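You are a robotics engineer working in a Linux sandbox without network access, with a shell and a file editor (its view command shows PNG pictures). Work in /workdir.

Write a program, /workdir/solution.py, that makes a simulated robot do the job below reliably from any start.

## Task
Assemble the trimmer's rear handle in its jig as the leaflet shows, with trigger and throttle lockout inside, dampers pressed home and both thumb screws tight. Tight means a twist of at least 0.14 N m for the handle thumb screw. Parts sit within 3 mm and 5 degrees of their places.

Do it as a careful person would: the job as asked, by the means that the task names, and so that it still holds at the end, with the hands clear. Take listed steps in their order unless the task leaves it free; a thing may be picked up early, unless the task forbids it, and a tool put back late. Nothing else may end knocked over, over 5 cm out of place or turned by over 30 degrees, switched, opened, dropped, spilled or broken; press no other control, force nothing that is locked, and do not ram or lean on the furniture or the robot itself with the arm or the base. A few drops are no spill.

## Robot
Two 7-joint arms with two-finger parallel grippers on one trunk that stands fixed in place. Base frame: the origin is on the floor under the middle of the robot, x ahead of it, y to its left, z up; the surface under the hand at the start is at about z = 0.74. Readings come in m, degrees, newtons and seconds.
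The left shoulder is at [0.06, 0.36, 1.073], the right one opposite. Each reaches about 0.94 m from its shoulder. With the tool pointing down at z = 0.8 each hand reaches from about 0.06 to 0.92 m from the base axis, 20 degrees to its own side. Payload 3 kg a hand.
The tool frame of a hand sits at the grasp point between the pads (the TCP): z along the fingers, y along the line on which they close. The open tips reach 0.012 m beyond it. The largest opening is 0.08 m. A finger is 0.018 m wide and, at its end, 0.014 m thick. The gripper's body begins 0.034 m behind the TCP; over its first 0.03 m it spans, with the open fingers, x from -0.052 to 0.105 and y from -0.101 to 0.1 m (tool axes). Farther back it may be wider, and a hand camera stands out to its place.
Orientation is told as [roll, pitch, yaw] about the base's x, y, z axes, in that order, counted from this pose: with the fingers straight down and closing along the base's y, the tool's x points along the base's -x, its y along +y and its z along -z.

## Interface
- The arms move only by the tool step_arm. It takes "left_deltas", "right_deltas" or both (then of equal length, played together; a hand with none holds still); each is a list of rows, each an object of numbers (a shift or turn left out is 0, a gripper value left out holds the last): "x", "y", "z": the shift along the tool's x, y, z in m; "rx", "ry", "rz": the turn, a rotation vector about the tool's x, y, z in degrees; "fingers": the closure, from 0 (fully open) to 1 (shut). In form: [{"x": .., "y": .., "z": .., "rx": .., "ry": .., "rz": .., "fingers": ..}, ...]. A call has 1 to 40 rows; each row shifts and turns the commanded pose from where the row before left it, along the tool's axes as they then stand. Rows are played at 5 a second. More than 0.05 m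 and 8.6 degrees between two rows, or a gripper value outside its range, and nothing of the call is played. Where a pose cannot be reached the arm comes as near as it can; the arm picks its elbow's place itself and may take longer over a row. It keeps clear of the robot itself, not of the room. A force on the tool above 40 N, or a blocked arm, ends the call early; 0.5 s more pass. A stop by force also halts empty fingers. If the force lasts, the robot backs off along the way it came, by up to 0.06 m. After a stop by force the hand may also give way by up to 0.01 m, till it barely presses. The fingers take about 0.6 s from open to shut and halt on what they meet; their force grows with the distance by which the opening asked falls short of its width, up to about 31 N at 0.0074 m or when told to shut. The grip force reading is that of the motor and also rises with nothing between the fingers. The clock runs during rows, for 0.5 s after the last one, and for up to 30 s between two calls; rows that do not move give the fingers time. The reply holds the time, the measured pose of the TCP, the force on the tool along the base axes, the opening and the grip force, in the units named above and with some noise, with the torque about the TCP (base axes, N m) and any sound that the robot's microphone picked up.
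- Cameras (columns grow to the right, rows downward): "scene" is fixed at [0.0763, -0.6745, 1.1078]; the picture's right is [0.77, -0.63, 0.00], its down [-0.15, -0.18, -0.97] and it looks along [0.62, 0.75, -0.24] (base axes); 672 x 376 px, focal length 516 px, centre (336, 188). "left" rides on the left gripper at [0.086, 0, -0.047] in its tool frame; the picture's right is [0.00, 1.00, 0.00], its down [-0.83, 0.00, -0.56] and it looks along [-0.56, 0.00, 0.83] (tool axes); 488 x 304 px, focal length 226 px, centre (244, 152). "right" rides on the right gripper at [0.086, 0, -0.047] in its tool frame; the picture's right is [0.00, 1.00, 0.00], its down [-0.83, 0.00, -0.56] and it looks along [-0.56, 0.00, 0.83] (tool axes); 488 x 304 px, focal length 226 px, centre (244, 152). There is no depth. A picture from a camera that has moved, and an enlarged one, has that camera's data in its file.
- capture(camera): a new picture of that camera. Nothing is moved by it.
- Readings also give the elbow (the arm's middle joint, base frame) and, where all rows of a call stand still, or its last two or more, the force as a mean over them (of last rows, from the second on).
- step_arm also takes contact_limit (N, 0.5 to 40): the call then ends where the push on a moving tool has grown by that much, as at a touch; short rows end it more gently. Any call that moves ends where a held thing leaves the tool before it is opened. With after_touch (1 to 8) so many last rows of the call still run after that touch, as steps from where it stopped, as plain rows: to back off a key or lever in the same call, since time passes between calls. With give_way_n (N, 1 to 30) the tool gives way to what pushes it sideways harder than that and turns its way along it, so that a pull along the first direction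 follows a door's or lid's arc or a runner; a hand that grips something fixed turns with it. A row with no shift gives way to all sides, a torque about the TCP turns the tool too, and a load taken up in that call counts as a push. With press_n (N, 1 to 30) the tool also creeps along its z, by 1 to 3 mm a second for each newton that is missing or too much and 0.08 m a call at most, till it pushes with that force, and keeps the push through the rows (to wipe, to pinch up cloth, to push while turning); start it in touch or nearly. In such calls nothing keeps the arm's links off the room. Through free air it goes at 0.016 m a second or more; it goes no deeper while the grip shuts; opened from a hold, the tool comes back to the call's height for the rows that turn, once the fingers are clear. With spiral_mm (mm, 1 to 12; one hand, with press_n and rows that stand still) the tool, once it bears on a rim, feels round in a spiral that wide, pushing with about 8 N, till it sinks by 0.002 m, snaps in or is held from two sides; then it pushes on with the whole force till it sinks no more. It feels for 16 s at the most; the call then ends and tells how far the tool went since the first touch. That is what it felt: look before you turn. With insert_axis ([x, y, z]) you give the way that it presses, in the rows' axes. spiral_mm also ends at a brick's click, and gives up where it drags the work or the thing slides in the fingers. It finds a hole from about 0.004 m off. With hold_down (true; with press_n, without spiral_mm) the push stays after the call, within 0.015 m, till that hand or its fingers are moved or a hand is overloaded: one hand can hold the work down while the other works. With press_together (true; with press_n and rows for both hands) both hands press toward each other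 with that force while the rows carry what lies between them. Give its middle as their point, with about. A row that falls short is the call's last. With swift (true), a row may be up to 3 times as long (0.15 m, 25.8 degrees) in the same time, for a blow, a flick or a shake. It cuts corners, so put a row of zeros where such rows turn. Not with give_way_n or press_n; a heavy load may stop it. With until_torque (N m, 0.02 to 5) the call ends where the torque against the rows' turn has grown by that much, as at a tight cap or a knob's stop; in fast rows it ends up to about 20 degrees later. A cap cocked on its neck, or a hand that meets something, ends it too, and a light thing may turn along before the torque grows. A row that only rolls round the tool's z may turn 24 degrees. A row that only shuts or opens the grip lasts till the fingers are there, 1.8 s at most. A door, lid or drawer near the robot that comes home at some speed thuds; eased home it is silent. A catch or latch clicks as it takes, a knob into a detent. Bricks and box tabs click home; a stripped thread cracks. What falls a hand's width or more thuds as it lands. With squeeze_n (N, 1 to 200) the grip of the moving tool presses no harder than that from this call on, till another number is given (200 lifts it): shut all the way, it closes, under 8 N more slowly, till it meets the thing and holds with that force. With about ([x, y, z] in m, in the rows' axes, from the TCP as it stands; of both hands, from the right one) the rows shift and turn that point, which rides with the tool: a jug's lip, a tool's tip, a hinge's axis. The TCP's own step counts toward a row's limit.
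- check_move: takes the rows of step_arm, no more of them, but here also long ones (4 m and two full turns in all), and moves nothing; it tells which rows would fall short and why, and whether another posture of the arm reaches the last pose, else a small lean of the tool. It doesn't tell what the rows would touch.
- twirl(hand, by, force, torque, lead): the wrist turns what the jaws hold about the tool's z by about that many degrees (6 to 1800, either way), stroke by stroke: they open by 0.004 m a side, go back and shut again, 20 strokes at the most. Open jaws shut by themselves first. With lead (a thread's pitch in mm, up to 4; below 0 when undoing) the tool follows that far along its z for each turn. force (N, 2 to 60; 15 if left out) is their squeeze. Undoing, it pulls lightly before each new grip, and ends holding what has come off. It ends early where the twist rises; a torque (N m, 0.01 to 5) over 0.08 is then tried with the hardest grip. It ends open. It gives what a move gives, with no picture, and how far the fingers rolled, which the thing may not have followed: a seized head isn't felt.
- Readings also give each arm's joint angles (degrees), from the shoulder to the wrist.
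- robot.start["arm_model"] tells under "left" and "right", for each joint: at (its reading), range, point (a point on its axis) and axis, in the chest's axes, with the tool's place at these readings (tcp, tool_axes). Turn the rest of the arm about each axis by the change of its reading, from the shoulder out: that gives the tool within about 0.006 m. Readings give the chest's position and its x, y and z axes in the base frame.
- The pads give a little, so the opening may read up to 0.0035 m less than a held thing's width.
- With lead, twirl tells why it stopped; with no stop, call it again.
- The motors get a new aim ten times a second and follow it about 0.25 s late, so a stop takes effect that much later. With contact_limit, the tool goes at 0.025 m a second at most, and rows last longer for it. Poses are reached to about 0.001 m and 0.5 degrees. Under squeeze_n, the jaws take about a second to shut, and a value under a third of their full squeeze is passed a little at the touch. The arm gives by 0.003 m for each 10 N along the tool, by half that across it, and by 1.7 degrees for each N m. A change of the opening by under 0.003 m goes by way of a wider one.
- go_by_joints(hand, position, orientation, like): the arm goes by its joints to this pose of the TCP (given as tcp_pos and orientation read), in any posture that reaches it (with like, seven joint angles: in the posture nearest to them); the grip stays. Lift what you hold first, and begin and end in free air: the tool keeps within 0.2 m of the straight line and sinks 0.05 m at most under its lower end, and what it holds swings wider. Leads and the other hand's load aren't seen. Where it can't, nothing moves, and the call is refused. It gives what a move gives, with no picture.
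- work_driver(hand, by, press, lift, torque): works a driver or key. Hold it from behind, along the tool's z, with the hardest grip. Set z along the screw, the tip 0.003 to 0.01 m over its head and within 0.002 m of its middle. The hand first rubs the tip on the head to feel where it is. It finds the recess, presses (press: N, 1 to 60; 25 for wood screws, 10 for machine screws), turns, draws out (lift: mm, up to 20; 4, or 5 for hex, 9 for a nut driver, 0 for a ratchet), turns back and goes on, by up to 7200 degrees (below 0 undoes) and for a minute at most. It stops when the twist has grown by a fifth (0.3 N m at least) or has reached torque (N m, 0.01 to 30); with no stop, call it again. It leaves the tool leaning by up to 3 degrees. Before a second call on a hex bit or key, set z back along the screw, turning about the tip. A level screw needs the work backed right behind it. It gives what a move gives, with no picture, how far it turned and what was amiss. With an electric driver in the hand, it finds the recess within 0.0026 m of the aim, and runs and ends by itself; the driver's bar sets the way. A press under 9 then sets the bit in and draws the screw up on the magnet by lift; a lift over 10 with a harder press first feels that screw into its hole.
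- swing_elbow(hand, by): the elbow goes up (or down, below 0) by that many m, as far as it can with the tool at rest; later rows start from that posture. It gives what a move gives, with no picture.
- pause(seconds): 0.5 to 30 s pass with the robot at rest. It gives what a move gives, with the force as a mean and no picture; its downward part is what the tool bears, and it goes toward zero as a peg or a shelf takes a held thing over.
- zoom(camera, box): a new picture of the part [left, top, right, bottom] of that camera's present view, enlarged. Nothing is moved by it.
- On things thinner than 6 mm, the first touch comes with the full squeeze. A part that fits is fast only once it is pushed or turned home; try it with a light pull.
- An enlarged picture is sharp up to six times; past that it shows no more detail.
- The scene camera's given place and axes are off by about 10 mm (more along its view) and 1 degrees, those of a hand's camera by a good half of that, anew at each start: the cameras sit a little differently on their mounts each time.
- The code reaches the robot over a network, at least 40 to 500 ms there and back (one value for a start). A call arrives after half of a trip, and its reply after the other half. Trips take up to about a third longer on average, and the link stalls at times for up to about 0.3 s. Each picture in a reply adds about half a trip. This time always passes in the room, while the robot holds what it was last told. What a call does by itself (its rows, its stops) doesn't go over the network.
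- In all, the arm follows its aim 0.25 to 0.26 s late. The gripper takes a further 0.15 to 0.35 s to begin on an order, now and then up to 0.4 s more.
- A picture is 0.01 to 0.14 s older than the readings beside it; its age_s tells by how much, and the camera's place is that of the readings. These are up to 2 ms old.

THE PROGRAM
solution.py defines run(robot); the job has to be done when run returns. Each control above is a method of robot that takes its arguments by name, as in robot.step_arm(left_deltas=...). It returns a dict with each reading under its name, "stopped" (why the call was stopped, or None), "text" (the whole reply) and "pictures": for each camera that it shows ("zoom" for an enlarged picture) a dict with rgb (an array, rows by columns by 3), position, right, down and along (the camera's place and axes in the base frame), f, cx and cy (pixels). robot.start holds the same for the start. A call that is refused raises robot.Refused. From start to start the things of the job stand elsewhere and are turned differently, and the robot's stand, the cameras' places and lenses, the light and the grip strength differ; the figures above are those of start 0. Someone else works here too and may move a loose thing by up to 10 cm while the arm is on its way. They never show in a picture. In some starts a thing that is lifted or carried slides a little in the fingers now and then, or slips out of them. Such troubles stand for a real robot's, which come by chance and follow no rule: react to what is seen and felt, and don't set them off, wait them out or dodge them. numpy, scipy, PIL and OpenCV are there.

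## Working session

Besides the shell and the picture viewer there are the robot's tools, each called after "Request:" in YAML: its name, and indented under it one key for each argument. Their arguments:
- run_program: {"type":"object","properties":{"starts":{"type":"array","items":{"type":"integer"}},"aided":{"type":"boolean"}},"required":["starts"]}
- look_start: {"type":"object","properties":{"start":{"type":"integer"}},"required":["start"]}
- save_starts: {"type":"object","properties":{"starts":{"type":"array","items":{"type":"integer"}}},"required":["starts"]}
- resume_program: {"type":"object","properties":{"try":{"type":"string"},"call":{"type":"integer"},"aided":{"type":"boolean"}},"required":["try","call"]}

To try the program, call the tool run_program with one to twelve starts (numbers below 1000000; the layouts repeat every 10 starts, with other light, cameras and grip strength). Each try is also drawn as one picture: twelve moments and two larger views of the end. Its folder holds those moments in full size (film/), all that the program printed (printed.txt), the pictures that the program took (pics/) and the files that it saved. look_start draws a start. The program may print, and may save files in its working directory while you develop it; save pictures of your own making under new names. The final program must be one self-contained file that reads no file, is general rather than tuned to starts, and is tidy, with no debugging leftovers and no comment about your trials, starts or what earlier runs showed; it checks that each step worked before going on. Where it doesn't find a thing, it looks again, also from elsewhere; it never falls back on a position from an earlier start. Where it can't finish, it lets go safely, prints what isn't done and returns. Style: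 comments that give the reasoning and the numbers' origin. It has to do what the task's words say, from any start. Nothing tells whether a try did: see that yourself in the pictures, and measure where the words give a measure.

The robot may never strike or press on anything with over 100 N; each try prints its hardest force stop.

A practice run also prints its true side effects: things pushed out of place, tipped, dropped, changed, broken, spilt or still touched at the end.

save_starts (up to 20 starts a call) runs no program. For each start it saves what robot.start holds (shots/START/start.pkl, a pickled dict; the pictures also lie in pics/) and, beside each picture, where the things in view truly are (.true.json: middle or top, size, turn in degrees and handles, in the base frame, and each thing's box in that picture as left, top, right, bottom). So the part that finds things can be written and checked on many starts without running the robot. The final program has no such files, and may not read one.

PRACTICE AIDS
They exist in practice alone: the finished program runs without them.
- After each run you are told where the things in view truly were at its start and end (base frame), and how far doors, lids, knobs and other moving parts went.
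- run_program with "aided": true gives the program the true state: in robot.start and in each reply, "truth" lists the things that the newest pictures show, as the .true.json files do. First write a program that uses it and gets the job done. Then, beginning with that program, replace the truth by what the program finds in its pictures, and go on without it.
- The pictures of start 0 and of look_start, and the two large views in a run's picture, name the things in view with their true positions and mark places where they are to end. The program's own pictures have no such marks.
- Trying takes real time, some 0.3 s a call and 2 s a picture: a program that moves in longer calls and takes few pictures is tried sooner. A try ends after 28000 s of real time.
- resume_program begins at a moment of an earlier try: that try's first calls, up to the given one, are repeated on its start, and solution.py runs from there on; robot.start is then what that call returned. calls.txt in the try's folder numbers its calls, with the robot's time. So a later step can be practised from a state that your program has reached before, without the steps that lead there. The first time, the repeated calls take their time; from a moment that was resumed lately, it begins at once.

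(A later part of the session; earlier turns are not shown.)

```bash
cd /workdir; cat > dev/n.sh <<'EOF'
#!/bin/sh
# n.sh RUN pattern
for f in /workdir/runs/$1*/notes.txt; do echo "== $f"; grep -v '^  File\|^    [a-z~^]\|Traceback' $f | grep -E "$2" | cut -c1-${3:-170}; done
EOF
chmod +x dev/n.sh; dev/n.sh 013 "hold|shell \[|Trouble|Error|spring \[|twirl"
```

```text
== /workdir/runs/013_start0/notes.txt
 60 upper shell [(np.float64(0.74), 825, 282, 61)]
 60 return spring [(np.float32(1.14), 758, -198, 0), (np.float64(0.7), 679, -595, 0), (np.float64(0.62), 676, -230, 0), (np.float64(0.6), 659, -586, 0)]
 74   hold [0 0] 0.77 0.77 fit [0.81 0.07 -0.33 0.27 -0.94 -0.03] 0.99 16.20
 85   shell [769.17 -5.99 752.19 0 0 -89.44] 0.72 change [1.41 0.23 -0 -0 0 0.56]
 98   hold [0 0] 0.90 0.90 fit [-0.12 -0.01 0.36 0.14 -1.69 -0.01] 1.00 16.10
111   shell [769.01 -5.69 752.19 0 0 -89.34] 0.68 change [-0.3 -0.15 -0 0 0 0.1]
124   hold [0 0] 0.63 0.63 fit [-0.21 0.07 0.05 0 -0.2 -0.59] 0.92 11.00
136   shell [769.18 -5.62 752.19 0 0 -89.24] 0.63 change [-0.07 0.17 -0 0 0 0.1]
148   hold [-0.14 -0.14] 0.71 0.71 fit [-0.56 -0.15 0.26 0.13 1.21 -0.28] 0.86 19.10
158   shell [770.05 -5.93 752.19 0 0 -90.11] 0.69 change [0.32 0.86 -0 0 0 -0.87]
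162   spring [758.22 -198.12 740.11 -0 0 32.5] 0.62 [32.0, 35.0]
173   hold [0 0] 0.69 0.69 fit [-4.27 -0.35 3.08 -0.76 17.16 -0.05] 0.52 9.10
191   spring [798.74 -5.93 756 0 0 -93.61] 1.00 [-93.6, -93.6]
193   shell [769.7 -5.68 752.19 0 0 -90.1] 0.63 change [-0.24 -0.35 -0 0 0 0.01]
205   hold [0 0] 0.72 0.72 fit [0.54 -0.32 -0.43 -0.48 0.63 0.12] 1.00 23.40
219   shell [769.44 -5.46 752.19 0 0 -90.35] 0.59 change [-0.22 -0.26 -0 0 0 -0.25]
231   hold [0 0] 0.82 0.82 fit [0.14 -0.22 -0.54 0.29 -0.04 -0.06] 0.90 14.50
240   shell [769.15 -5.42 752.19 0 0 -90.14] 0.63 change [-0.04 -0.29 -0 0 0 0.21]
253   hold [0 0] 0.67 0.67 fit [-0.53 0.11 0.11 0.57 -0.44 -0.07] 0.50 23.70
277   hold [0 0] 0.77 0.77 fit [0 0.08 0.07 0.17 -0.65 -0.1] 0.52 20.90
288   twirl [0.19 -0.57 1.39] None ['time_s: 498.1', 'fingers rolled: 1090.0', 'strokes: 7']
289   twirl [-0.11 -0.37 3.39] None ['time_s: 558.6', 'fingers rolled: 890.0', 'strokes: 6']
290   twirl [-0.81 -0.17 3.59] the twist at the wrist rose to the torque asked for ['time_s: 599.6', 'fingers rolled: 185.0', 'strokes: 5', 'stopped: the twist at the wri
305   hold [0 0] 0.80 0.80 fit [0.4 0.03 -0.14 0.16 -1.94 0.01] 0.69 20.90
318   twirl [0.09 -1.34 1.5] None ['time_s: 706.8', 'fingers rolled: 1050.0', 'strokes: 7']
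319   twirl [1.09 -2.04 2.6] None ['time_s: 768.0', 'fingers rolled: 910.0', 'strokes: 6']
320   twirl [0.99 -0.74 3.6] the twist at the wrist rose to the torque asked for ['time_s: 802.6', 'fingers rolled: 210.0', 'strokes: 4', 'stopped: the twist at the wrist
== /workdir/runs/013_start3/notes.txt
 65 upper shell [(0.74, 783, 103, -106)]
 65 return spring [(np.float32(1.05), 883, -136, 0), (np.float64(0.57), 674, -742, 0), (np.float64(0.48), 529, -5, 0), (np.float64(0.48), 530, 245, 0)]
 80   hold [0 0] 0.79 0.79 fit [0.1 0.07 0.15 0.32 -0.42 -0] 0.92 16.10
 92   shell [769.58 -155.21 752.39 0 0 -89.94] 0.67 change [1.17 0.42 -0 -0 0 0.09]
<run_path>.Trouble: the damper isn't where it was
== /workdir/runs/013_start4/notes.txt
 61 upper shell [(np.float64(0.67), 833, 282, -169)]
 61 return spring [(np.float32(1.11), 722, 144, 0), (np.float64(0.6), 469, -36, 0), (np.float64(0.59), 627, -366, 0), (np.float64(0.53), 530, -325, 0)]
 73   hold [0 0] 0.72 0.72 fit [0.53 0.13 -0.15 0.48 -0.59 -0.01] 0.97 16.30
 89   shell [769.21 -55.54 752.29 0 0 -89.33] 0.68 change [1.59 0.21 -0 -0 0 0.68]
102   hold [0 0] 0.78 0.78 fit [-0.62 0.09 0.7 0.22 -1.9 0.09] 1.00 17.10
114   shell [768.94 -55.17 752.29 0 0 -89.15] 0.67 change [-0.37 -0.27 -0 -0 0 0.17]
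125   hold [0 0] 0.62 0.62 fit [0.16 -0.06 -0.03 -0.11 -0.6 0.09] 1.00 11.00
135   shell [769.15 -55.08 752.29 0 0 -89.18] 0.65 change [-0.09 0.21 -0 -0 0 -0.03]
146   hold [0 -0.1] 0.65 0.66 fit [1.21 -0.29 -1.31 -0.02 1.77 -0.39] 0.84 18.90
161   shell [768.61 -54.87 752.29 0 0 -89.34] 0.65 change [-0.21 -0.54 -0 0 0 -0.16]
165   spring [722.42 143.68 740.27 0 -0 -117.5] 0.63 [-117.5, -116.0]
177   hold [0 0] 0.78 0.78 fit [2 0.03 -1.45 0.29 -4.64 0.15] 0.70 9.00
187   spring [796.95 -54.42 756.48 0 0 -85.84] 0.94 [-87.3, -86.8]
189   shell [768.74 -55.1 752.29 0 0 -89.91] 0.67 change [0.23 0.13 -0 0 0 -0.58]
201   hold [0 0] 0.66 0.66 fit [1.42 -0.22 -0.83 -0.69 -0.09 0.23] 0.95 23.60
211   shell [769.21 -54.65 752.29 0 0 -89.61] 0.65 change [-0.45 0.47 -0 0 0 0.3]
225   hold [0 0] 0.75 0.75 fit [0.06 0.05 0.14 0.62 -0.46 0.03] 1.00 14.70
233   shell [768.78 -54.02 752.29 0 0 -89.38] 0.72 change [-0.63 -0.43 -0 -0 0 0.23]
245   hold [0 0] 0.79 0.79 fit [-0.47 0.23 0.33 -0.33 -0.61 -0.09] 0.95 51.40
262   hold [0 0] 1.03 1.03 fit [-0.1 0.06 0.99 -0.7 0.71 -0.17] 0.79 23.80
287   hold [0 0] 0.83 0.83 fit [-0 -0 -0 -0 -0 0] 0.00 21.20
298   twirl [0.79 -0.12 2.49] None ['time_s: 476.2', 'fingers rolled: 1110.0', 'strokes: 7']
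299   twirl [0.89 0.58 3.59] None ['time_s: 536.3', 'fingers rolled: 890.0', 'strokes: 6']
300   twirl [0.39 0.18 3.69] the twist at the wrist rose to the torque asked for ['time_s: 571.3', 'fingers rolled: 185.0', 'strokes: 4', 'stopped: the twist at the wrist
314   hold [0 0] 0.65 0.65 fit [1.99 0.02 -0.19 0.05 -4.3 0.14] 0.83 21.30
329   twirl [-0.67 0.1 -0] None ['time_s: 684.5', 'fingers rolled: 1180.0', 'strokes: 7']
330   twirl [-0.37 0.2 1.5] None ['time_s: 745.3', 'fingers rolled: 900.0', 'strokes: 6']
331   twirl [-0.77 -1.3 1.7] the twist at the wrist rose to the torque asked for ['time_s: 771.2', 'fingers rolled: 140.0', 'strokes: 3', 'stopped: the twist at the wrist
```

```bash
cd /workdir; wc -l src/*.py; cat src/a_geometry.py src/b_parts.py
```

```text
  178 src/a_geometry.py
   83 src/b_parts.py
  298 src/c_vision.py
  186 src/d_arm.py
  104 src/e_plan.py
  436 src/f_job.py
 1285 total
import collections
import functools
import itertools
import math

import cv2
import numpy as np
from scipy.spatial.transform import Rotation

inv = np.linalg.inv


# ---------------------------------------------------------------- frames and solids

def frame(x=0.0, y=0.0, z=0.0, yaw=0.0, pitch=0.0):
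    """A pose as a 4 x 4 matrix: pitched about y, then turned about z, then shifted."""
    c, s = math.cos(math.radians(yaw)), math.sin(math.radians(yaw))
    a, b = math.cos(math.radians(pitch)), math.sin(math.radians(pitch))
    return np.array([[c * a, -s, c * b, x], [s * a, c, s * b, y], [-b, 0, a, z], [0, 0, 0, 1]])


def nudge(six):
    """A pose from a shift and a rotation vector."""
    pose = np.eye(4)
    pose[:3, :3] = cv2.Rodrigues(np.radians(np.asarray(six[3:6], float)))[0]
    pose[:3, 3] = six[:3]
    return pose


def as_six(pose):
    return np.r_[pose[:3, 3], Rotation.from_matrix(pose[:3, :3]).as_rotvec(degrees=True)]


def raised(pose, by):
    return frame(z=by) @ pose


def carry(pose, points):
    return np.asarray(points, float) @ pose[:3, :3].T + pose[:3, 3]


def wrap(angle):
    return (angle + 180) % 360 - 180


def yaw_of(pose):
    """The turn about the vertical, read from the y axis, which a pitch leaves alone."""
    return math.degrees(math.atan2(-pose[0, 1], pose[1, 1]))


def lean_of(pose):
    """The angle between the pose's z axis and the vertical."""
    return math.degrees(math.acos(min(1.0, pose[2, 2])))


def circle(radius, x=0.0, y=0.0, sides=32):
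    angles = np.arange(sides) * 2 * np.pi / sides
    return np.c_[x + radius * np.cos(angles), y + radius * np.sin(angles)]


def box(x0, x1, y0, y1):
    return np.array([(x0, y0), (x1, y0), (x1, y1), (x0, y1)], float)


def rounded(corners):
    """A polygon from (x, y, radius) corners, each replaced by an arc of that radius."""
    corners = np.array(corners, float)
    points = []
    for before, here, after in zip(np.roll(corners, 1, 0), corners, np.roll(corners, -1, 0)):
        first = math.atan2(here[1] - before[1], here[0] - before[0])
        turn = math.radians(wrap(math.degrees(math.atan2(after[1] - here[1], after[0] - here[0]) - first)))
        radius = math.copysign(here[2], turn)
        along = np.array([math.cos(first), math.sin(first)])
        centre = here[:2] - along * radius * math.tan(turn / 2) + radius * np.array([-along[1], along[0]])
        for angle in first + turn * np.linspace(0, 1, 7 if here[2] else 1):
            points.append(centre + radius * np.array([math.sin(angle), -math.cos(angle)]))
    return np.array(points)


def divided(outline, longest=20):
    """The outline with corners added, so that a side may leave the picture piece by piece."""
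    pairs = zip(outline, np.roll(outline, -1, 0))
    return np.vstack([np.linspace(a, b, int(np.linalg.norm(b - a) // longest) + 1, False) for a, b in pairs])


def inset(outline, by):
    """The anticlockwise outline with each side moved inward."""
    side = np.roll(outline, -1, 0) - outline
    normal = np.c_[-side[:, 1], side[:, 0]] / np.linalg.norm(side, axis=1)[:, None]
    other = np.roll(normal, 1, 0)
    return outline + by * (normal + other) / (1 + (normal * other).sum(1))[:, None]


def prism(outline, bottom, top, bevel=0.0, window=None):
    """Rings (level, corner, xyz) of an upright prism with bevelled rims, and perhaps a window."""
    def ring(z, by):
        points = inset(outline, by)
        if window is not None:  # one polygon: round the outside, across, and back round the window
            inner = inset(window, -by)[::-1]
            points = np.vstack([points, points[:1], inner[-1:], inner])
        return np.c_[points, np.full(len(points), z)]

    if not bevel:
        return np.array([ring(bottom, 0), ring(top, 0)])
    return np.array([ring(bottom, bevel), ring(bottom + bevel, 0), ring(top - bevel, 0), ring(top, bevel)])


def rod(radius, start, length, yaw, bevel=0.0):
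    """Rings of a level cylinder that runs from a point toward that yaw."""
    return carry(frame(*start, yaw, 90), prism(circle(radius, sides=20), 0, length, bevel))


class Solid:
    """A union of closed bodies, each given as stacked rings; knows its silhouette from any eye."""

    def __init__(self, *bodies):
        self.bodies = bodies
        self.vertices = np.concatenate([body.reshape(-1, 3) for body in bodies])
        self.faces, edges, first = [], [], 0
        for body in bodies:
            levels, n = body.shape[:2]
            index = first + np.arange(levels * n).reshape(levels, n)
            sides = len(self.faces) + np.arange((levels - 1) * n).reshape(levels - 1, n)
            beside = np.vstack([np.full(n, sides.max() + 1), sides, np.full(n, sides.max() + 2)])
            after = np.roll(index, -1, 1)
            self.faces += list(np.stack([index[:-1], after[:-1], after[1:], index[1:]], -1).reshape(-1, 4))
            self.faces += [index[0, ::-1], index[-1]]
            edges.append(np.stack([index, after, beside[:-1], beside[1:]], -1).reshape(-1, 4))
            edges.append(np.stack([index[:-1], index[1:], sides, np.roll(sides, 1, 1)], -1).reshape(-1, 4))
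            first += levels * n
        self.edges = np.concatenate(edges)  # two vertices, then the two faces that meet there
        corners = [self.vertices[face] for face in self.faces]
        self.centres = np.array([c.mean(0) for c in corners])
        self.normals = np.array([np.cross(c, np.roll(c, -1, 0)).sum(0) for c in corners])
        low, high = self.vertices.min(0), self.vertices.max(0)
        self.middle, self.height = (low + high) / 2, high[2]
        self.radius = np.linalg.norm(self.vertices - self.middle, axis=1).max()

    def facing(self, in_camera):
        return ((inv(in_camera)[:3, 3] - self.centres) * self.normals).sum(1) > 0

    def mask(self, view, in_camera):
        picture = np.zeros(view.shape, np.uint8)
        pixels = np.round(16 * view.pixels(carry(in_camera, self.vertices))).astype(np.int32)
        for k in np.flatnonzero(self.facing(in_camera)):
            cv2.fillPoly(picture, [pixels[self.faces[k]]], 1, shift=4)
        return picture

    def silhouette(self, view, in_camera, count):
        """Evenly spread points of the silhouette, and their outward normals in the picture."""
        facing, corners = self.facing(in_camera), view.pixels(carry(in_camera, self.vertices))
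        edges = self.edges[facing[self.edges[:, 2]] != facing[self.edges[:, 3]]]
        edges = edges[view.contains(corners)[edges[:, :2]].any(1)]
        if not len(edges):
            return np.zeros((0, 3)), np.zeros((0, 2))
        flat = corners[edges[:, 1]] - corners[edges[:, 0]]
        length = np.linalg.norm(flat, axis=1) + 1e-9
        ends = np.cumsum(length)
        marks = (np.arange(count) + 0.5) * ends[-1] / count
        k = np.searchsorted(ends, marks)
        share = ((ends[k] - marks) / length[k])[:, None]
        points = self.vertices[edges[k, 0]] * share + self.vertices[edges[k, 1]] * (1 - share)
        normals = np.c_[flat[k, 1], -flat[k, 0]] / length[k, None]
        pixels, mask = view.pixels(carry(in_camera, points)), self.mask(view, in_camera)
        ahead, behind = sample(mask, pixels + 2 * normals), sample(mask, pixels - 2 * normals)
        keep = (ahead != behind) & view.contains(pixels)
        return points[keep], np.where(ahead[:, None] > 0, -normals, normals)[keep]


def sample(picture, pixels, outside=0):
    """The picture's values at any array of (column, row) places."""
    places = np.asarray(pixels, np.float32)
    if not places.size:
        return np.zeros(places.shape[:-1], picture.dtype)
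    table = places.reshape(len(places), -1, 2)
    way = cv2.INTER_LINEAR if picture.dtype == np.float32 else cv2.INTER_NEAREST
    values = cv2.remap(picture, table, None, way, borderMode=cv2.BORDER_CONSTANT, borderValue=outside)
    return values.reshape(places.shape[:-1] + picture.shape[2:])


# ---------------------------------------------------------------- the handle and its parts
# All sizes were measured on the parts by triangulation with the hand cameras. The jig's frame has x
# along the handle toward its dampers, y toward the lockout, and z = 0 on the board. Each part's frame
# has its origin on its axis (or pivot) at its foot.

BOARD = 12.0  # the jig board's top over the table
FRONT = 215.0  # the bench reaches 224 mm from the jig's origin toward the robot
BLOCK = (44.0, 120.0, 26.0)  # the wooden screw block
TALLEST = 45.0  # of the other things within reach, the line head's housing is the tallest, at 42 mm
FLOOR = 4.0  # the lower shell's floor, on which the inner parts stand
WALL = 14.0  # the height of either shell
OUTLINE = divided(rounded([(x, y, 16) for x, y in [
    (101, -62), (101, 26), (66, 62), (-25, 52), (-92, 24), (-112, -14), (-109, -62)]]))
WINDOW = divided(rounded([(x, y, 11.5) for x, y in [
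    (48, -38), (54, -9), (36, 20), (-19, 16), (-70, -6), (-84, -22), (-83, -38)]]))
WALL_GAPS = [(-55, 22, 30, 70), (18, 44, 5, 25), (76, 92, 34, 55), (95, 105, -27, -11)]  # x and y ranges
INSERTS = [(65, -19), (-96, -34)]  # the brass nuts for the thumb screws; their tops are level with the wall
PINS = [(80, 4), (80, -43), (0, 29), (40, 38), (-56, 20), (20, -50), (-84.5, 4.5)]
PIN_TOP = 23.0
JIG = Solid(prism(box(-130, 125, -88, 88), -BOARD, 0), prism(OUTLINE, 0, WALL),
            *[prism(circle(3, x, y, 8), 0, PIN_TOP) for x, y in PINS])


class Kind:
    """What is known of a sort of part.

    colour: its class in COLOURS.  entry: how far over its seat it first meets its pin or pocket.
    grips: (x, y, direction of closing, width, cost) of the places where the fingers may take it.
    tips: heights of the fingertips over its foot; the higher one clears the lower shell's wall.
    any_yaw: whether its turn doesn't matter.  holes: (solid, colour) of dark holes in its top.
    """

    def __init__(self, name, solid, colour, entry=0.0, grips=(), tips=(4.0, 11.5), any_yaw=False, holes=()):
        self.name, self.solid, self.colour, self.entry = name, solid, colour, entry
        self.grips, self.tips, self.any_yaw = grips, tips, any_yaw
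        self.looks = [(solid, colour), *holes]


def all_round(width):
    return [(0, 0, direction, width, 0) for direction in range(0, 180, 15)]


def disc(radius, x, y, z):
    return Solid(prism(circle(radius, x, y), z - 0.05, z))


def lever(corners):
    return Solid(prism(rounded(corners), 0, 19, 0.5), prism(circle(7.95), 0, 19, 0.5))


LOWER_SHELL = Kind("lower shell", Solid(prism(OUTLINE, 0, WALL, window=WINDOW)), "grey",
                   holes=[(Solid(prism(circle(5.5, x, y), FLOOR, WALL)), "yellow") for x, y in INSERTS])
DAMPER = Kind("damper", Solid(prism(circle(9), 0, 19, 1.4)), "blue", 17, all_round(18), any_yaw=True)
GUIDE = Kind("cable guide", Solid(prism(box(-6, 6, -6, 6), 0, 18, 0.3), rod(3.3, (0, 0, 8.9), 18.1, 0, 0.7)),
             "yellow", 11, [(0, 0, 90, 12, 0), (0, 0, 0, 12, 0)], (4.0, 13.1))
SWITCH = Kind("stop switch", Solid(prism(box(-9.9, 9.9, -6.5, 6.5), 0, 18, 0.3),
                                   prism(box(-4.8, 4.8, 5, 15.7), 2.6, 14.9, 0.8)),
              "red", 11, [(0, 0, 0, 20, 0), (0, 4.6, 90, 22.2, 2)])
LEG_ROOT, LEG, WIRE = (4.8, 0, 17.3), 6.0, 0.7  # the spring's upper leg runs from its root along y
BORE = Kind("spring's bore", disc(3.9, 0, 0, 18), "bore")
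SPRING = Kind("return spring", Solid(prism(circle(5.2), 0.4, 17.8, 0.5)), "steel", 20, all_round(11), holes=BORE.looks)
TRIGGER = Kind("trigger", lever([(-4.4, 8, 2), (-19, 2.1, 2), (-19.2, -25.8, 0), (-32.1, -36.7, 2),
                                 (-30.1, -44.9, 2), (-10.1, -41.1, 2), (0.9, -28.2, 2), (7.9, -1, 0)]),
               "yellow", 20, [(-6.5, -15, 0, 25, 0)])
LOCKOUT = Kind("throttle lockout", lever([(-7, 3.7, 0), (7, -3, 0), (17, 13, 0), (52, 23, 0), (64.9, 21.9, 0),
                                          (66, 13, 2), (74, 13.1, 2), (75, 47, 2), (40, 43.1, 2), (8.1, 25.3, 2)]),
               "red", 20, [(6.2, 9.8, -33.5, 15.3, 0), (33, 28.5, -68, 21, 1)])
UPPER_SHELL = Kind("upper shell", Solid(prism(OUTLINE, 0, WALL, 1.2, WINDOW)), "dark grey", 10,
                   [(x, -50, 90, 24, abs(x + 5) / 30) for x in (-60, -40, -20, 0, 25)]
                   + [(-97, -30, 3, 26.5, 3), (76, -23, -6, 50, 3), (-50, 22, 113, 36, 2)], (1.8,),
                   holes=[(disc(3.2, x, y, WALL), "hole") for x, y in INSERTS])
KNOB = 24.0  # the shank's length, under the 10 mm high knob
SCREW = Kind("thumb screw", Solid(prism(circle(10.9), KNOB + 0.3, KNOB + 9, 1.0)), "dark grey", WALL, all_round(22),
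             (KNOB - 4, KNOB + 1), any_yaw=True)

# The leaflet's steps 2 to 9 (step 1, the lower shell, is in the jig): each part and its seat.
# A screw's seat is where it stands on its nut before it is turned.
STEPS = [(DAMPER, frame(80, 4, FLOOR)), (DAMPER, frame(80, -43, FLOOR)),
         (GUIDE, frame(91.55, -18.9, FLOOR)), (SWITCH, frame(75.9, 36.6, FLOOR, -45.8)),
         (SPRING, frame(0, 29, FLOOR)), (TRIGGER, frame(40, 38, FLOOR)), (LOCKOUT, frame(-56, 20, FLOOR)),
         (UPPER_SHELL, frame(0, 0, WALL))] + [(SCREW, frame(x, y, WALL)) for x, y in INSERTS]
```

```bash
cd /workdir; cat src/c_vision.py
```

```text
# ---------------------------------------------------------------- seeing
# Colours are told by log(red / green) and log(blue / green), less those of the table in the same
# picture; that takes out exposure, shadow and the camera's colour cast. Each class is a score of
# those two and of the log brightness, with the scores at which it begins and at which it is sure.

COLOURS = {
    "blue": (lambda a, b, light: b - a, 0.7, 1.3),
    "red": (lambda a, b, light: a, 0.22, 0.6),
    "yellow": (lambda a, b, light: -b - np.maximum(a, -3 * a - 0.3), 0.12, 0.5),
    "grey": (lambda a, b, light: np.minimum(b, 1.2 - b), 0.04, 0.3),
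    "steel": (lambda a, b, light: np.minimum(b - a, 1.2 - b) / 1.5, 0.03, 0.2),
    "dark grey": (lambda a, b, light: np.minimum(b.clip(-0.1, 0.5), 2 - 2 * b) - 0.5 * light, 0.1, 0.75),
    "bore": (lambda a, b, light: -light, -0.2, 1.0),
    "hole": (lambda a, b, light: -light, 0.6, 2.2),
}


# The hand camera's pose in the tool's frame, from the told places of its pictures.
CAMERA = frame(85.85, 0, -47.4, 0, -34.22) @ frame(yaw=90)


def chroma(rgb):
    logs = np.log(cv2.GaussianBlur(rgb.astype(np.float32), (0, 0), 0.7) + 4)
    return np.dstack([logs[..., 0] - logs[..., 1], logs[..., 2] - logs[..., 1], logs.mean(2)])


class Lens:
    """A pinhole: picture size, focal length and centre."""

    def __init__(self, shape, f, centre):
        self.shape, self.f, self.centre = shape, f, np.asarray(centre, float)

    def pixels(self, points):
        return self.centre + self.f * points[..., :2] / np.maximum(points[..., 2:], 1.0)

    def contains(self, pixels):
        return ((pixels >= 0) & (pixels <= np.array(self.shape[::-1]) - 1)).all(-1)


class View(Lens):
    """A hand camera's picture (one, or four tiles of one) and the pose it was taken from."""

    def __init__(self, arm, boxes):
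        self.boxes = [[int(edge) for edge in box] for box in boxes]
        tiles = [arm.link.call("zoom", camera=arm.side, box=box)["pictures"]["zoom"] for box in self.boxes]
        first = tiles[0]
        self.tiles = [chroma(tile["rgb"]) for tile in tiles]
        super().__init__(self.joined(self.tiles).shape[:2], first["f"], (first["cx"] - 0.5, first["cy"] - 0.5))
        self.arm, self.opening, self.told = arm, arm.opening, np.eye(4)
        axes = np.array([first["right"], first["down"], first["along"]], float).T
        self.told[:3, :3] = Rotation.from_matrix(axes).as_matrix()
        self.told[:3, 3] = 1000 * np.asarray(first["position"])
        self.offset = self.told[:3, 3] - carry(arm.pose, CAMERA[:3, 3])
        self.relative = self.hidden = None

    @staticmethod
    def joined(tiles):
        return tiles[0] if len(tiles) == 1 else np.vstack([np.hstack(tiles[:2]), np.hstack(tiles[2:])])

    @property
    def nominal(self):
        return frame(*-self.arm.offset) @ self.told

    @property
    def camera(self):
        return self.nominal @ self.arm.mount

    @property
    def tool(self):
        return self.nominal @ inv(CAMERA)

    def project(self, points):
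        return self.pixels(carry(inv(self.camera), points))

    def on_level(self, pixel, z):
        camera = self.camera
        ray = camera[:3, :3] @ np.r_[(np.asarray(pixel) - self.centre) / self.f, 1]
        return camera[:3, 3] + ray * (z - camera[2, 3]) / min(ray[2], -0.05)

    def colours(self):
        """Both chromas and the brightness against the table's; each tile has its own exposure."""
        if self.relative is None:
            tiles = []
            for tile in self.tiles:
                few = tile[::4, ::4].reshape(-1, 3)
                table = few[np.abs(few[:, :2] - self.arm.table_colour).max(1) < 0.13]
                plenty = len(table) > 0.15 * len(few)
                level = np.median(table, 0) if plenty else np.r_[self.arm.table_colour, np.percentile(few[:, 2], 75)]
                tiles.append(tile - level.astype(np.float32))
            self.relative = self.joined(tiles)
        return cv2.split(self.relative)

    def fingers(self):
        """Where the fingers are in the picture, with a margin that is wide until the camera is calibrated."""
        margin = 0.8 if self.arm.calibrated else 12
        if self.hidden is None or self.hidden[0] != margin:
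            bodies = [prism(box(-9.5 - margin, 9.5 + margin, *sorted([side * (self.opening / 2 - margin), side * (
                self.opening / 2 + thick + margin)])), -30, end + margin)
                for side in (-1, 1) for thick, end in ((15.5, 12), (22, -7))]
            self.hidden = margin, Solid(*bodies).mask(self, inv(self.camera) @ self.tool) > 0
        return self.hidden[1]

    def likeness(self, colour, scale=1.0):
        """From 0 to 1, how much each pixel is of that colour; NaN behind the fingers. scale is in px/mm."""
        score, low, high = COLOURS[colour]
        a, b, light = self.colours()
        picture = (score(a, b, light) - low) / (high - low)
        if colour == "steel":  # the coil mirrors the table, but its 2 mm stripes give it away
            kernel = cv2.getStructuringElement(cv2.MORPH_ELLIPSE, (2 * int(1.1 * scale) + 3,) * 2)
            stripes = cv2.morphologyEx(light, cv2.MORPH_CLOSE, kernel) - cv2.morphologyEx(light, cv2.MORPH_OPEN, kernel)
            picture = np.maximum(picture, (stripes - 0.1) / 0.3)
        picture = picture.clip(0, 1).astype(np.float32)
        picture[self.fingers()] = np.nan
        return picture

    def scale(self, point):
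        return self.f / max(20.0, carry(inv(self.camera), point)[2])


def find_edges(likeness, pixels, normals, reach):
    """Along each normal, the offset of the steepest fall in likeness, and its height (NaN if hidden)."""
    offsets = np.arange(-reach - 2, reach + 3.0)
    profile = sample(likeness, pixels[:, None] + offsets[:, None] * normals[:, None], np.nan)
    fall = (profile[:, :-4] + profile[:, 1:-3] - profile[:, 3:-1] - profile[:, 4:]) / 2
    hidden = np.isnan(fall[:, reach])
    fall = np.nan_to_num(fall)
    k = np.clip(np.argmax(fall * (1 - 0.4 * (offsets[2:-2] / reach) ** 2), 1), 1, 2 * reach - 1)
    before, peak, after = (fall[np.arange(len(k)), k + j] for j in (-1, 0, 1))
    fine = np.clip(0.5 * (before - after) / np.minimum(before - 2 * peak + after, -1e-6), -1, 1)
    return k - reach + fine, np.where(hidden, np.nan, peak)


def fit(kind, views, in_cameras, spread, reach, trusted=None, others=()):
    """Moves the part's silhouette onto the edges of its colour.

    in_cameras(x) gives the part's pose in each view's camera; x starts at zero and is expected within
    spread. reach is the first search range in mm. Returns x and the share of the silhouette that
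    then lies on an edge.
    """
    spread = np.asarray(spread, float)
    x, steps = np.zeros(len(spread)), 0.01 * np.eye(len(spread))
    looks = [(k, view, solid, view.likeness(colour, view.f / max(20.0, pose[2, 3])))
             for k, (view, pose) in enumerate(zip(views, in_cameras(x))) for solid, colour in kind.looks]
    for _, view, _, likeness in looks:
        for solid, pose in others:
            likeness[cv2.dilate(solid.mask(view, inv(view.camera) @ pose), np.ones((5, 5))) > 0] = np.nan
    for halvings in (0, 0.5, 1, 2, 3, 4, 9, 9):
        poses, shifted = in_cameras(x), [in_cameras(x + step) for step in steps]
        slopes, misses, ranges, looked = [], [], [], 0
        for k, view, solid, likeness in looks:
            pose = poses[k]
            points, normals = solid.silhouette(view, pose, int(65 * solid.radius ** 0.5))
            if trusted:
                points, normals = points[trusted(points)], normals[trusted(points)]
            if not len(points):
                continue
            pixels, seen = view.pixels(carry(pose, points)), carry(pose, points)
            span = int(np.clip(max(reach / 2 ** halvings, 0.5) * view.f / np.median(seen[:, 2]), 3, 60))
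            offset, height = find_edges(likeness, pixels, normals, span)
            looked += np.isfinite(height).sum()
            good = height > 0.25
            moved = np.stack([view.pixels(carry(other[k], points)) - pixels for other in shifted], 1) / 0.01
            # The last unknown is how much the colour's edge lies outside the true one, in pixels.
            slopes.append(np.c_[(moved * normals[:, None]).sum(2), np.ones(len(points))][good])
            misses.append(offset[good])
            ranges.append(np.full(good.sum(), span))
        if sum(map(len, misses)) < 20:
            return x, 0.0
        slopes, misses, ranges = np.vstack(slopes), np.concatenate(misses), np.concatenate(ranges)
        prior, change = np.r_[1 / spread ** 2, 1 / 0.5 ** 2], np.zeros(len(x) + 1)
        for _ in range(5):
            # Neighbouring points err together, so some twenty of them count as one.
            weights = 0.05 / (0.2 * ranges) ** 2 / (1 + ((misses - slopes @ change) / (0.45 * ranges)) ** 2) ** 2
            weights *= (ranges / 3) ** 1.5
            weighted = slopes.T * weights
            change = np.linalg.solve(weighted @ slopes + np.diag(prior), weighted @ misses - prior * np.r_[x, 0])
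        x = x + change[:-1]
    return x, (np.abs(misses - slopes @ change) < 0.6 * ranges).sum() / looked


def match(kind, view, likeness, pixel, size, rests):
    """The best of the part's resting poses near a blob: (likeness inside less around it, pose)."""
    scale = view.scale(view.on_level(pixel, rests[0][2, 3]))
    shrink = min(1.0, 28 / (kind.solid.radius * scale))
    half = int(1.45 * kind.solid.radius * scale * shrink) + 5
    roam = int(max(0.25 * half, 0.5 * size * shrink - 0.5 * half))
    warp = np.array([[shrink, 0, half + roam - shrink * pixel[0]], [0, shrink, half + roam - shrink * pixel[1]]])
    patch = cv2.warpAffine(likeness, warp, (2 * (half + roam) + 1,) * 2, borderValue=np.nan)
    patch = np.nan_to_num(patch, nan=0.3)
    lens = Lens((2 * half + 1,) * 2, view.f * shrink, (view.centre - pixel) * shrink + half)

    def placed(rest, at):
        middle = carry(rest, kind.solid.middle)
        return frame(*(view.on_level(at, middle[2]) - middle)) @ rest

    best = -1.0, None
    for rest in rests:
        inside = kind.solid.mask(lens, inv(view.camera) @ placed(rest, pixel))
        around = cv2.dilate(inside, np.ones((3, 3)), iterations=3) - inside
        if inside.any() and around.any():
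            scores = cv2.matchTemplate(patch, (inside / inside.sum() - around / around.sum()).astype(np.float32),
                                       cv2.TM_CCORR)
            _, score, _, at = cv2.minMaxLoc(scores)
            if score > best[0]:
                best = score, placed(rest, pixel + (np.array(at) - roam) / shrink)
    return best


def detect_spring(view, level):
    """The spring's sides mirror the table, so it is found by its top: a grey ring round a dark bore."""
    spacing, top = 0.7, level + LEG_ROOT[2]
    x, y = view.on_level(view.centre, top)[:2]
    extent = min(400, (view.camera[2, 3] - top) * 1.2 * view.shape[1] / 2 / view.f)
    steps = np.arange(-extent, extent, spacing)
    spots = np.stack(np.broadcast_arrays(x + steps[np.abs(steps) < 260, None], y + steps, top), -1)
    a, b, light = view.colours()
    pixels = view.project(spots)
    grey, light = sample(np.where(view.fingers(), 0, np.minimum(b - a, 0.5)), pixels), sample(light, pixels)
    distance = np.hypot(*np.mgrid[-14:15, -14:15]) * spacing

    def mean(picture, inner, outer):
        kernel = ((distance >= inner) & (distance < outer)).astype(np.float32)
        return cv2.filter2D(picture, -1, kernel / kernel.sum())

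    score = np.minimum((mean(light, 4, 5.2) - mean(light, 0, 3)) / 1.0,
                       (mean(grey, 4, 5.2) - np.abs(mean(grey, 7.5, 9.8))) / 0.2)
    peaks = np.argwhere((score > 0.3) & (score == cv2.dilate(score, np.ones((15, 15)))))
    return [(min(1.0, 0.3 + score[i, j] / 2), frame(*spots[i, j, :2], level)) for i, j in peaks]


def detect(kind, view, level):
    """Every place in a wide view where the part may stand on that level, as (score, pose)."""
    if kind is SPRING:
        return detect_spring(view, level)
    likeness = view.likeness(kind.colour)
    blobs = cv2.morphologyEx((likeness > 0.5).astype(np.uint8), cv2.MORPH_CLOSE, np.ones((3, 3)))
    _, _, stats, centres = cv2.connectedComponentsWithStats(blobs)
    rests = [frame(z=level, yaw=yaw) for yaw in ([0] if kind.any_yaw else range(0, 360, 10))]
    found = []
    for (_, _, width, height, area), pixel in zip(stats[1:], centres[1:]):
        disc = np.pi * (kind.solid.radius * view.scale(view.on_level(pixel, level))) ** 2
        if 0.12 * disc < area < 2.5 * disc:
            score, pose = match(kind, view, likeness, pixel, max(width, height), rests)
            if score > 0.45:
                found.append((score, pose))
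    return found


def refine(kind, views, pose, reach=6.0, spread=(5, 5, 1, 0.01, 0.01, 10), axes=np.eye(4), **options):
    """The part's pose fitted to the views, and the share of its silhouette that fits. spread is how
    far the pose may be off along and about these axes, through the part's middle."""
    centre = axes.copy()
    centre[:3, 3] = carry(pose, kind.solid.middle)
    cameras = [inv(view.camera) @ centre for view in views]
    rest = inv(centre) @ pose
    x, share = fit(kind, views, lambda x: [camera @ nudge(x) @ rest for camera in cameras], spread, reach, **options)
    return centre @ nudge(x) @ rest, share


def turn_spring(views, pose):
    """The spring's pose, turned about its axis so that the sides and the end of its upper leg lie on edges."""
    yaws = np.arange(0, 360, 0.5)
    along = np.r_[np.arange(3.2, LEG, 0.35), LEG - 0.3, LEG + 0.3]  # where the leg stands clear of the coil
    axes = np.array([carry(pose @ frame(yaw=yaw), np.add(LEG_ROOT, along[:, None] * (0, 1, 0))) for yaw in yaws])
    evidence = np.zeros(len(yaws))
    for view in views:
        scale, axis = view.scale(carry(pose, LEG_ROOT)), view.project(axes)
        picture = cv2.GaussianBlur(np.dstack(view.colours()) * np.float32((2, 2, 1)), (0, 0), 0.1 * scale)
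        way = axis[:, -1:] - axis[:, :1]
        across = way[..., ::-1] * (1, -1) * scale / np.linalg.norm(way, axis=2, keepdims=True)
        end = np.array([-0.35, 0, 0.35])[:, None] * across
        pairs = [(axis[:, :-2] + side * (WIRE - 0.25) * across, axis[:, :-2] + side * (WIRE + 0.25) * across)
                 for side in (-1, 1)] + [(axis[:, -2:-1] + end, axis[:, -1:] + end)]
        for inside, outside in pairs:
            evidence += np.log(0.04 + np.linalg.norm((sample(picture, inside) - sample(picture, outside)).mean(1), axis=1))
    return pose @ frame(yaw=yaws[np.argmax(evidence)])


def edge_directions(view, scale):
    """Each pixel's edge direction as a doubled angle, which a change of light or background leaves alone."""
    picture = cv2.GaussianBlur(np.dstack(view.colours()), (0, 0), max(0.7, 0.1 * scale))
    dy, dx = np.gradient(picture * np.float32(scale), axis=(0, 1))
    energy = (dx * dx + dy * dy).sum(2) + 0.3 ** 2  # an edge counts from a contrast of 30 % per mm on
    return np.dstack([(dx * dx - dy * dy).sum(2), 2 * (dx * dy).sum(2)]) / energy[..., None]


def slide(kind, before, after, held):
    """Compares two pictures of a part in the fingers: its shift in mm, and how well it matches unshifted."""
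    pose = inv(before.camera) @ before.tool @ held
    scale = before.scale(before.tool[:3, 3])
    roam = int(6 * scale)
    inside = cv2.dilate(kind.solid.mask(before, pose), np.ones((int(scale) | 1,) * 2)) * ~before.fingers()
    old = edge_directions(before, scale) * inside[..., None]
    new = np.pad(edge_directions(after, scale), ((roam, roam), (roam, roam), (0, 0)))
    scores = cv2.matchTemplate(new, old, cv2.TM_CCORR) / (old * old).sum()
    return (np.array(cv2.minMaxLoc(scores)[3]) - roam) / scale, scores[roam, roam], scores.max()
```

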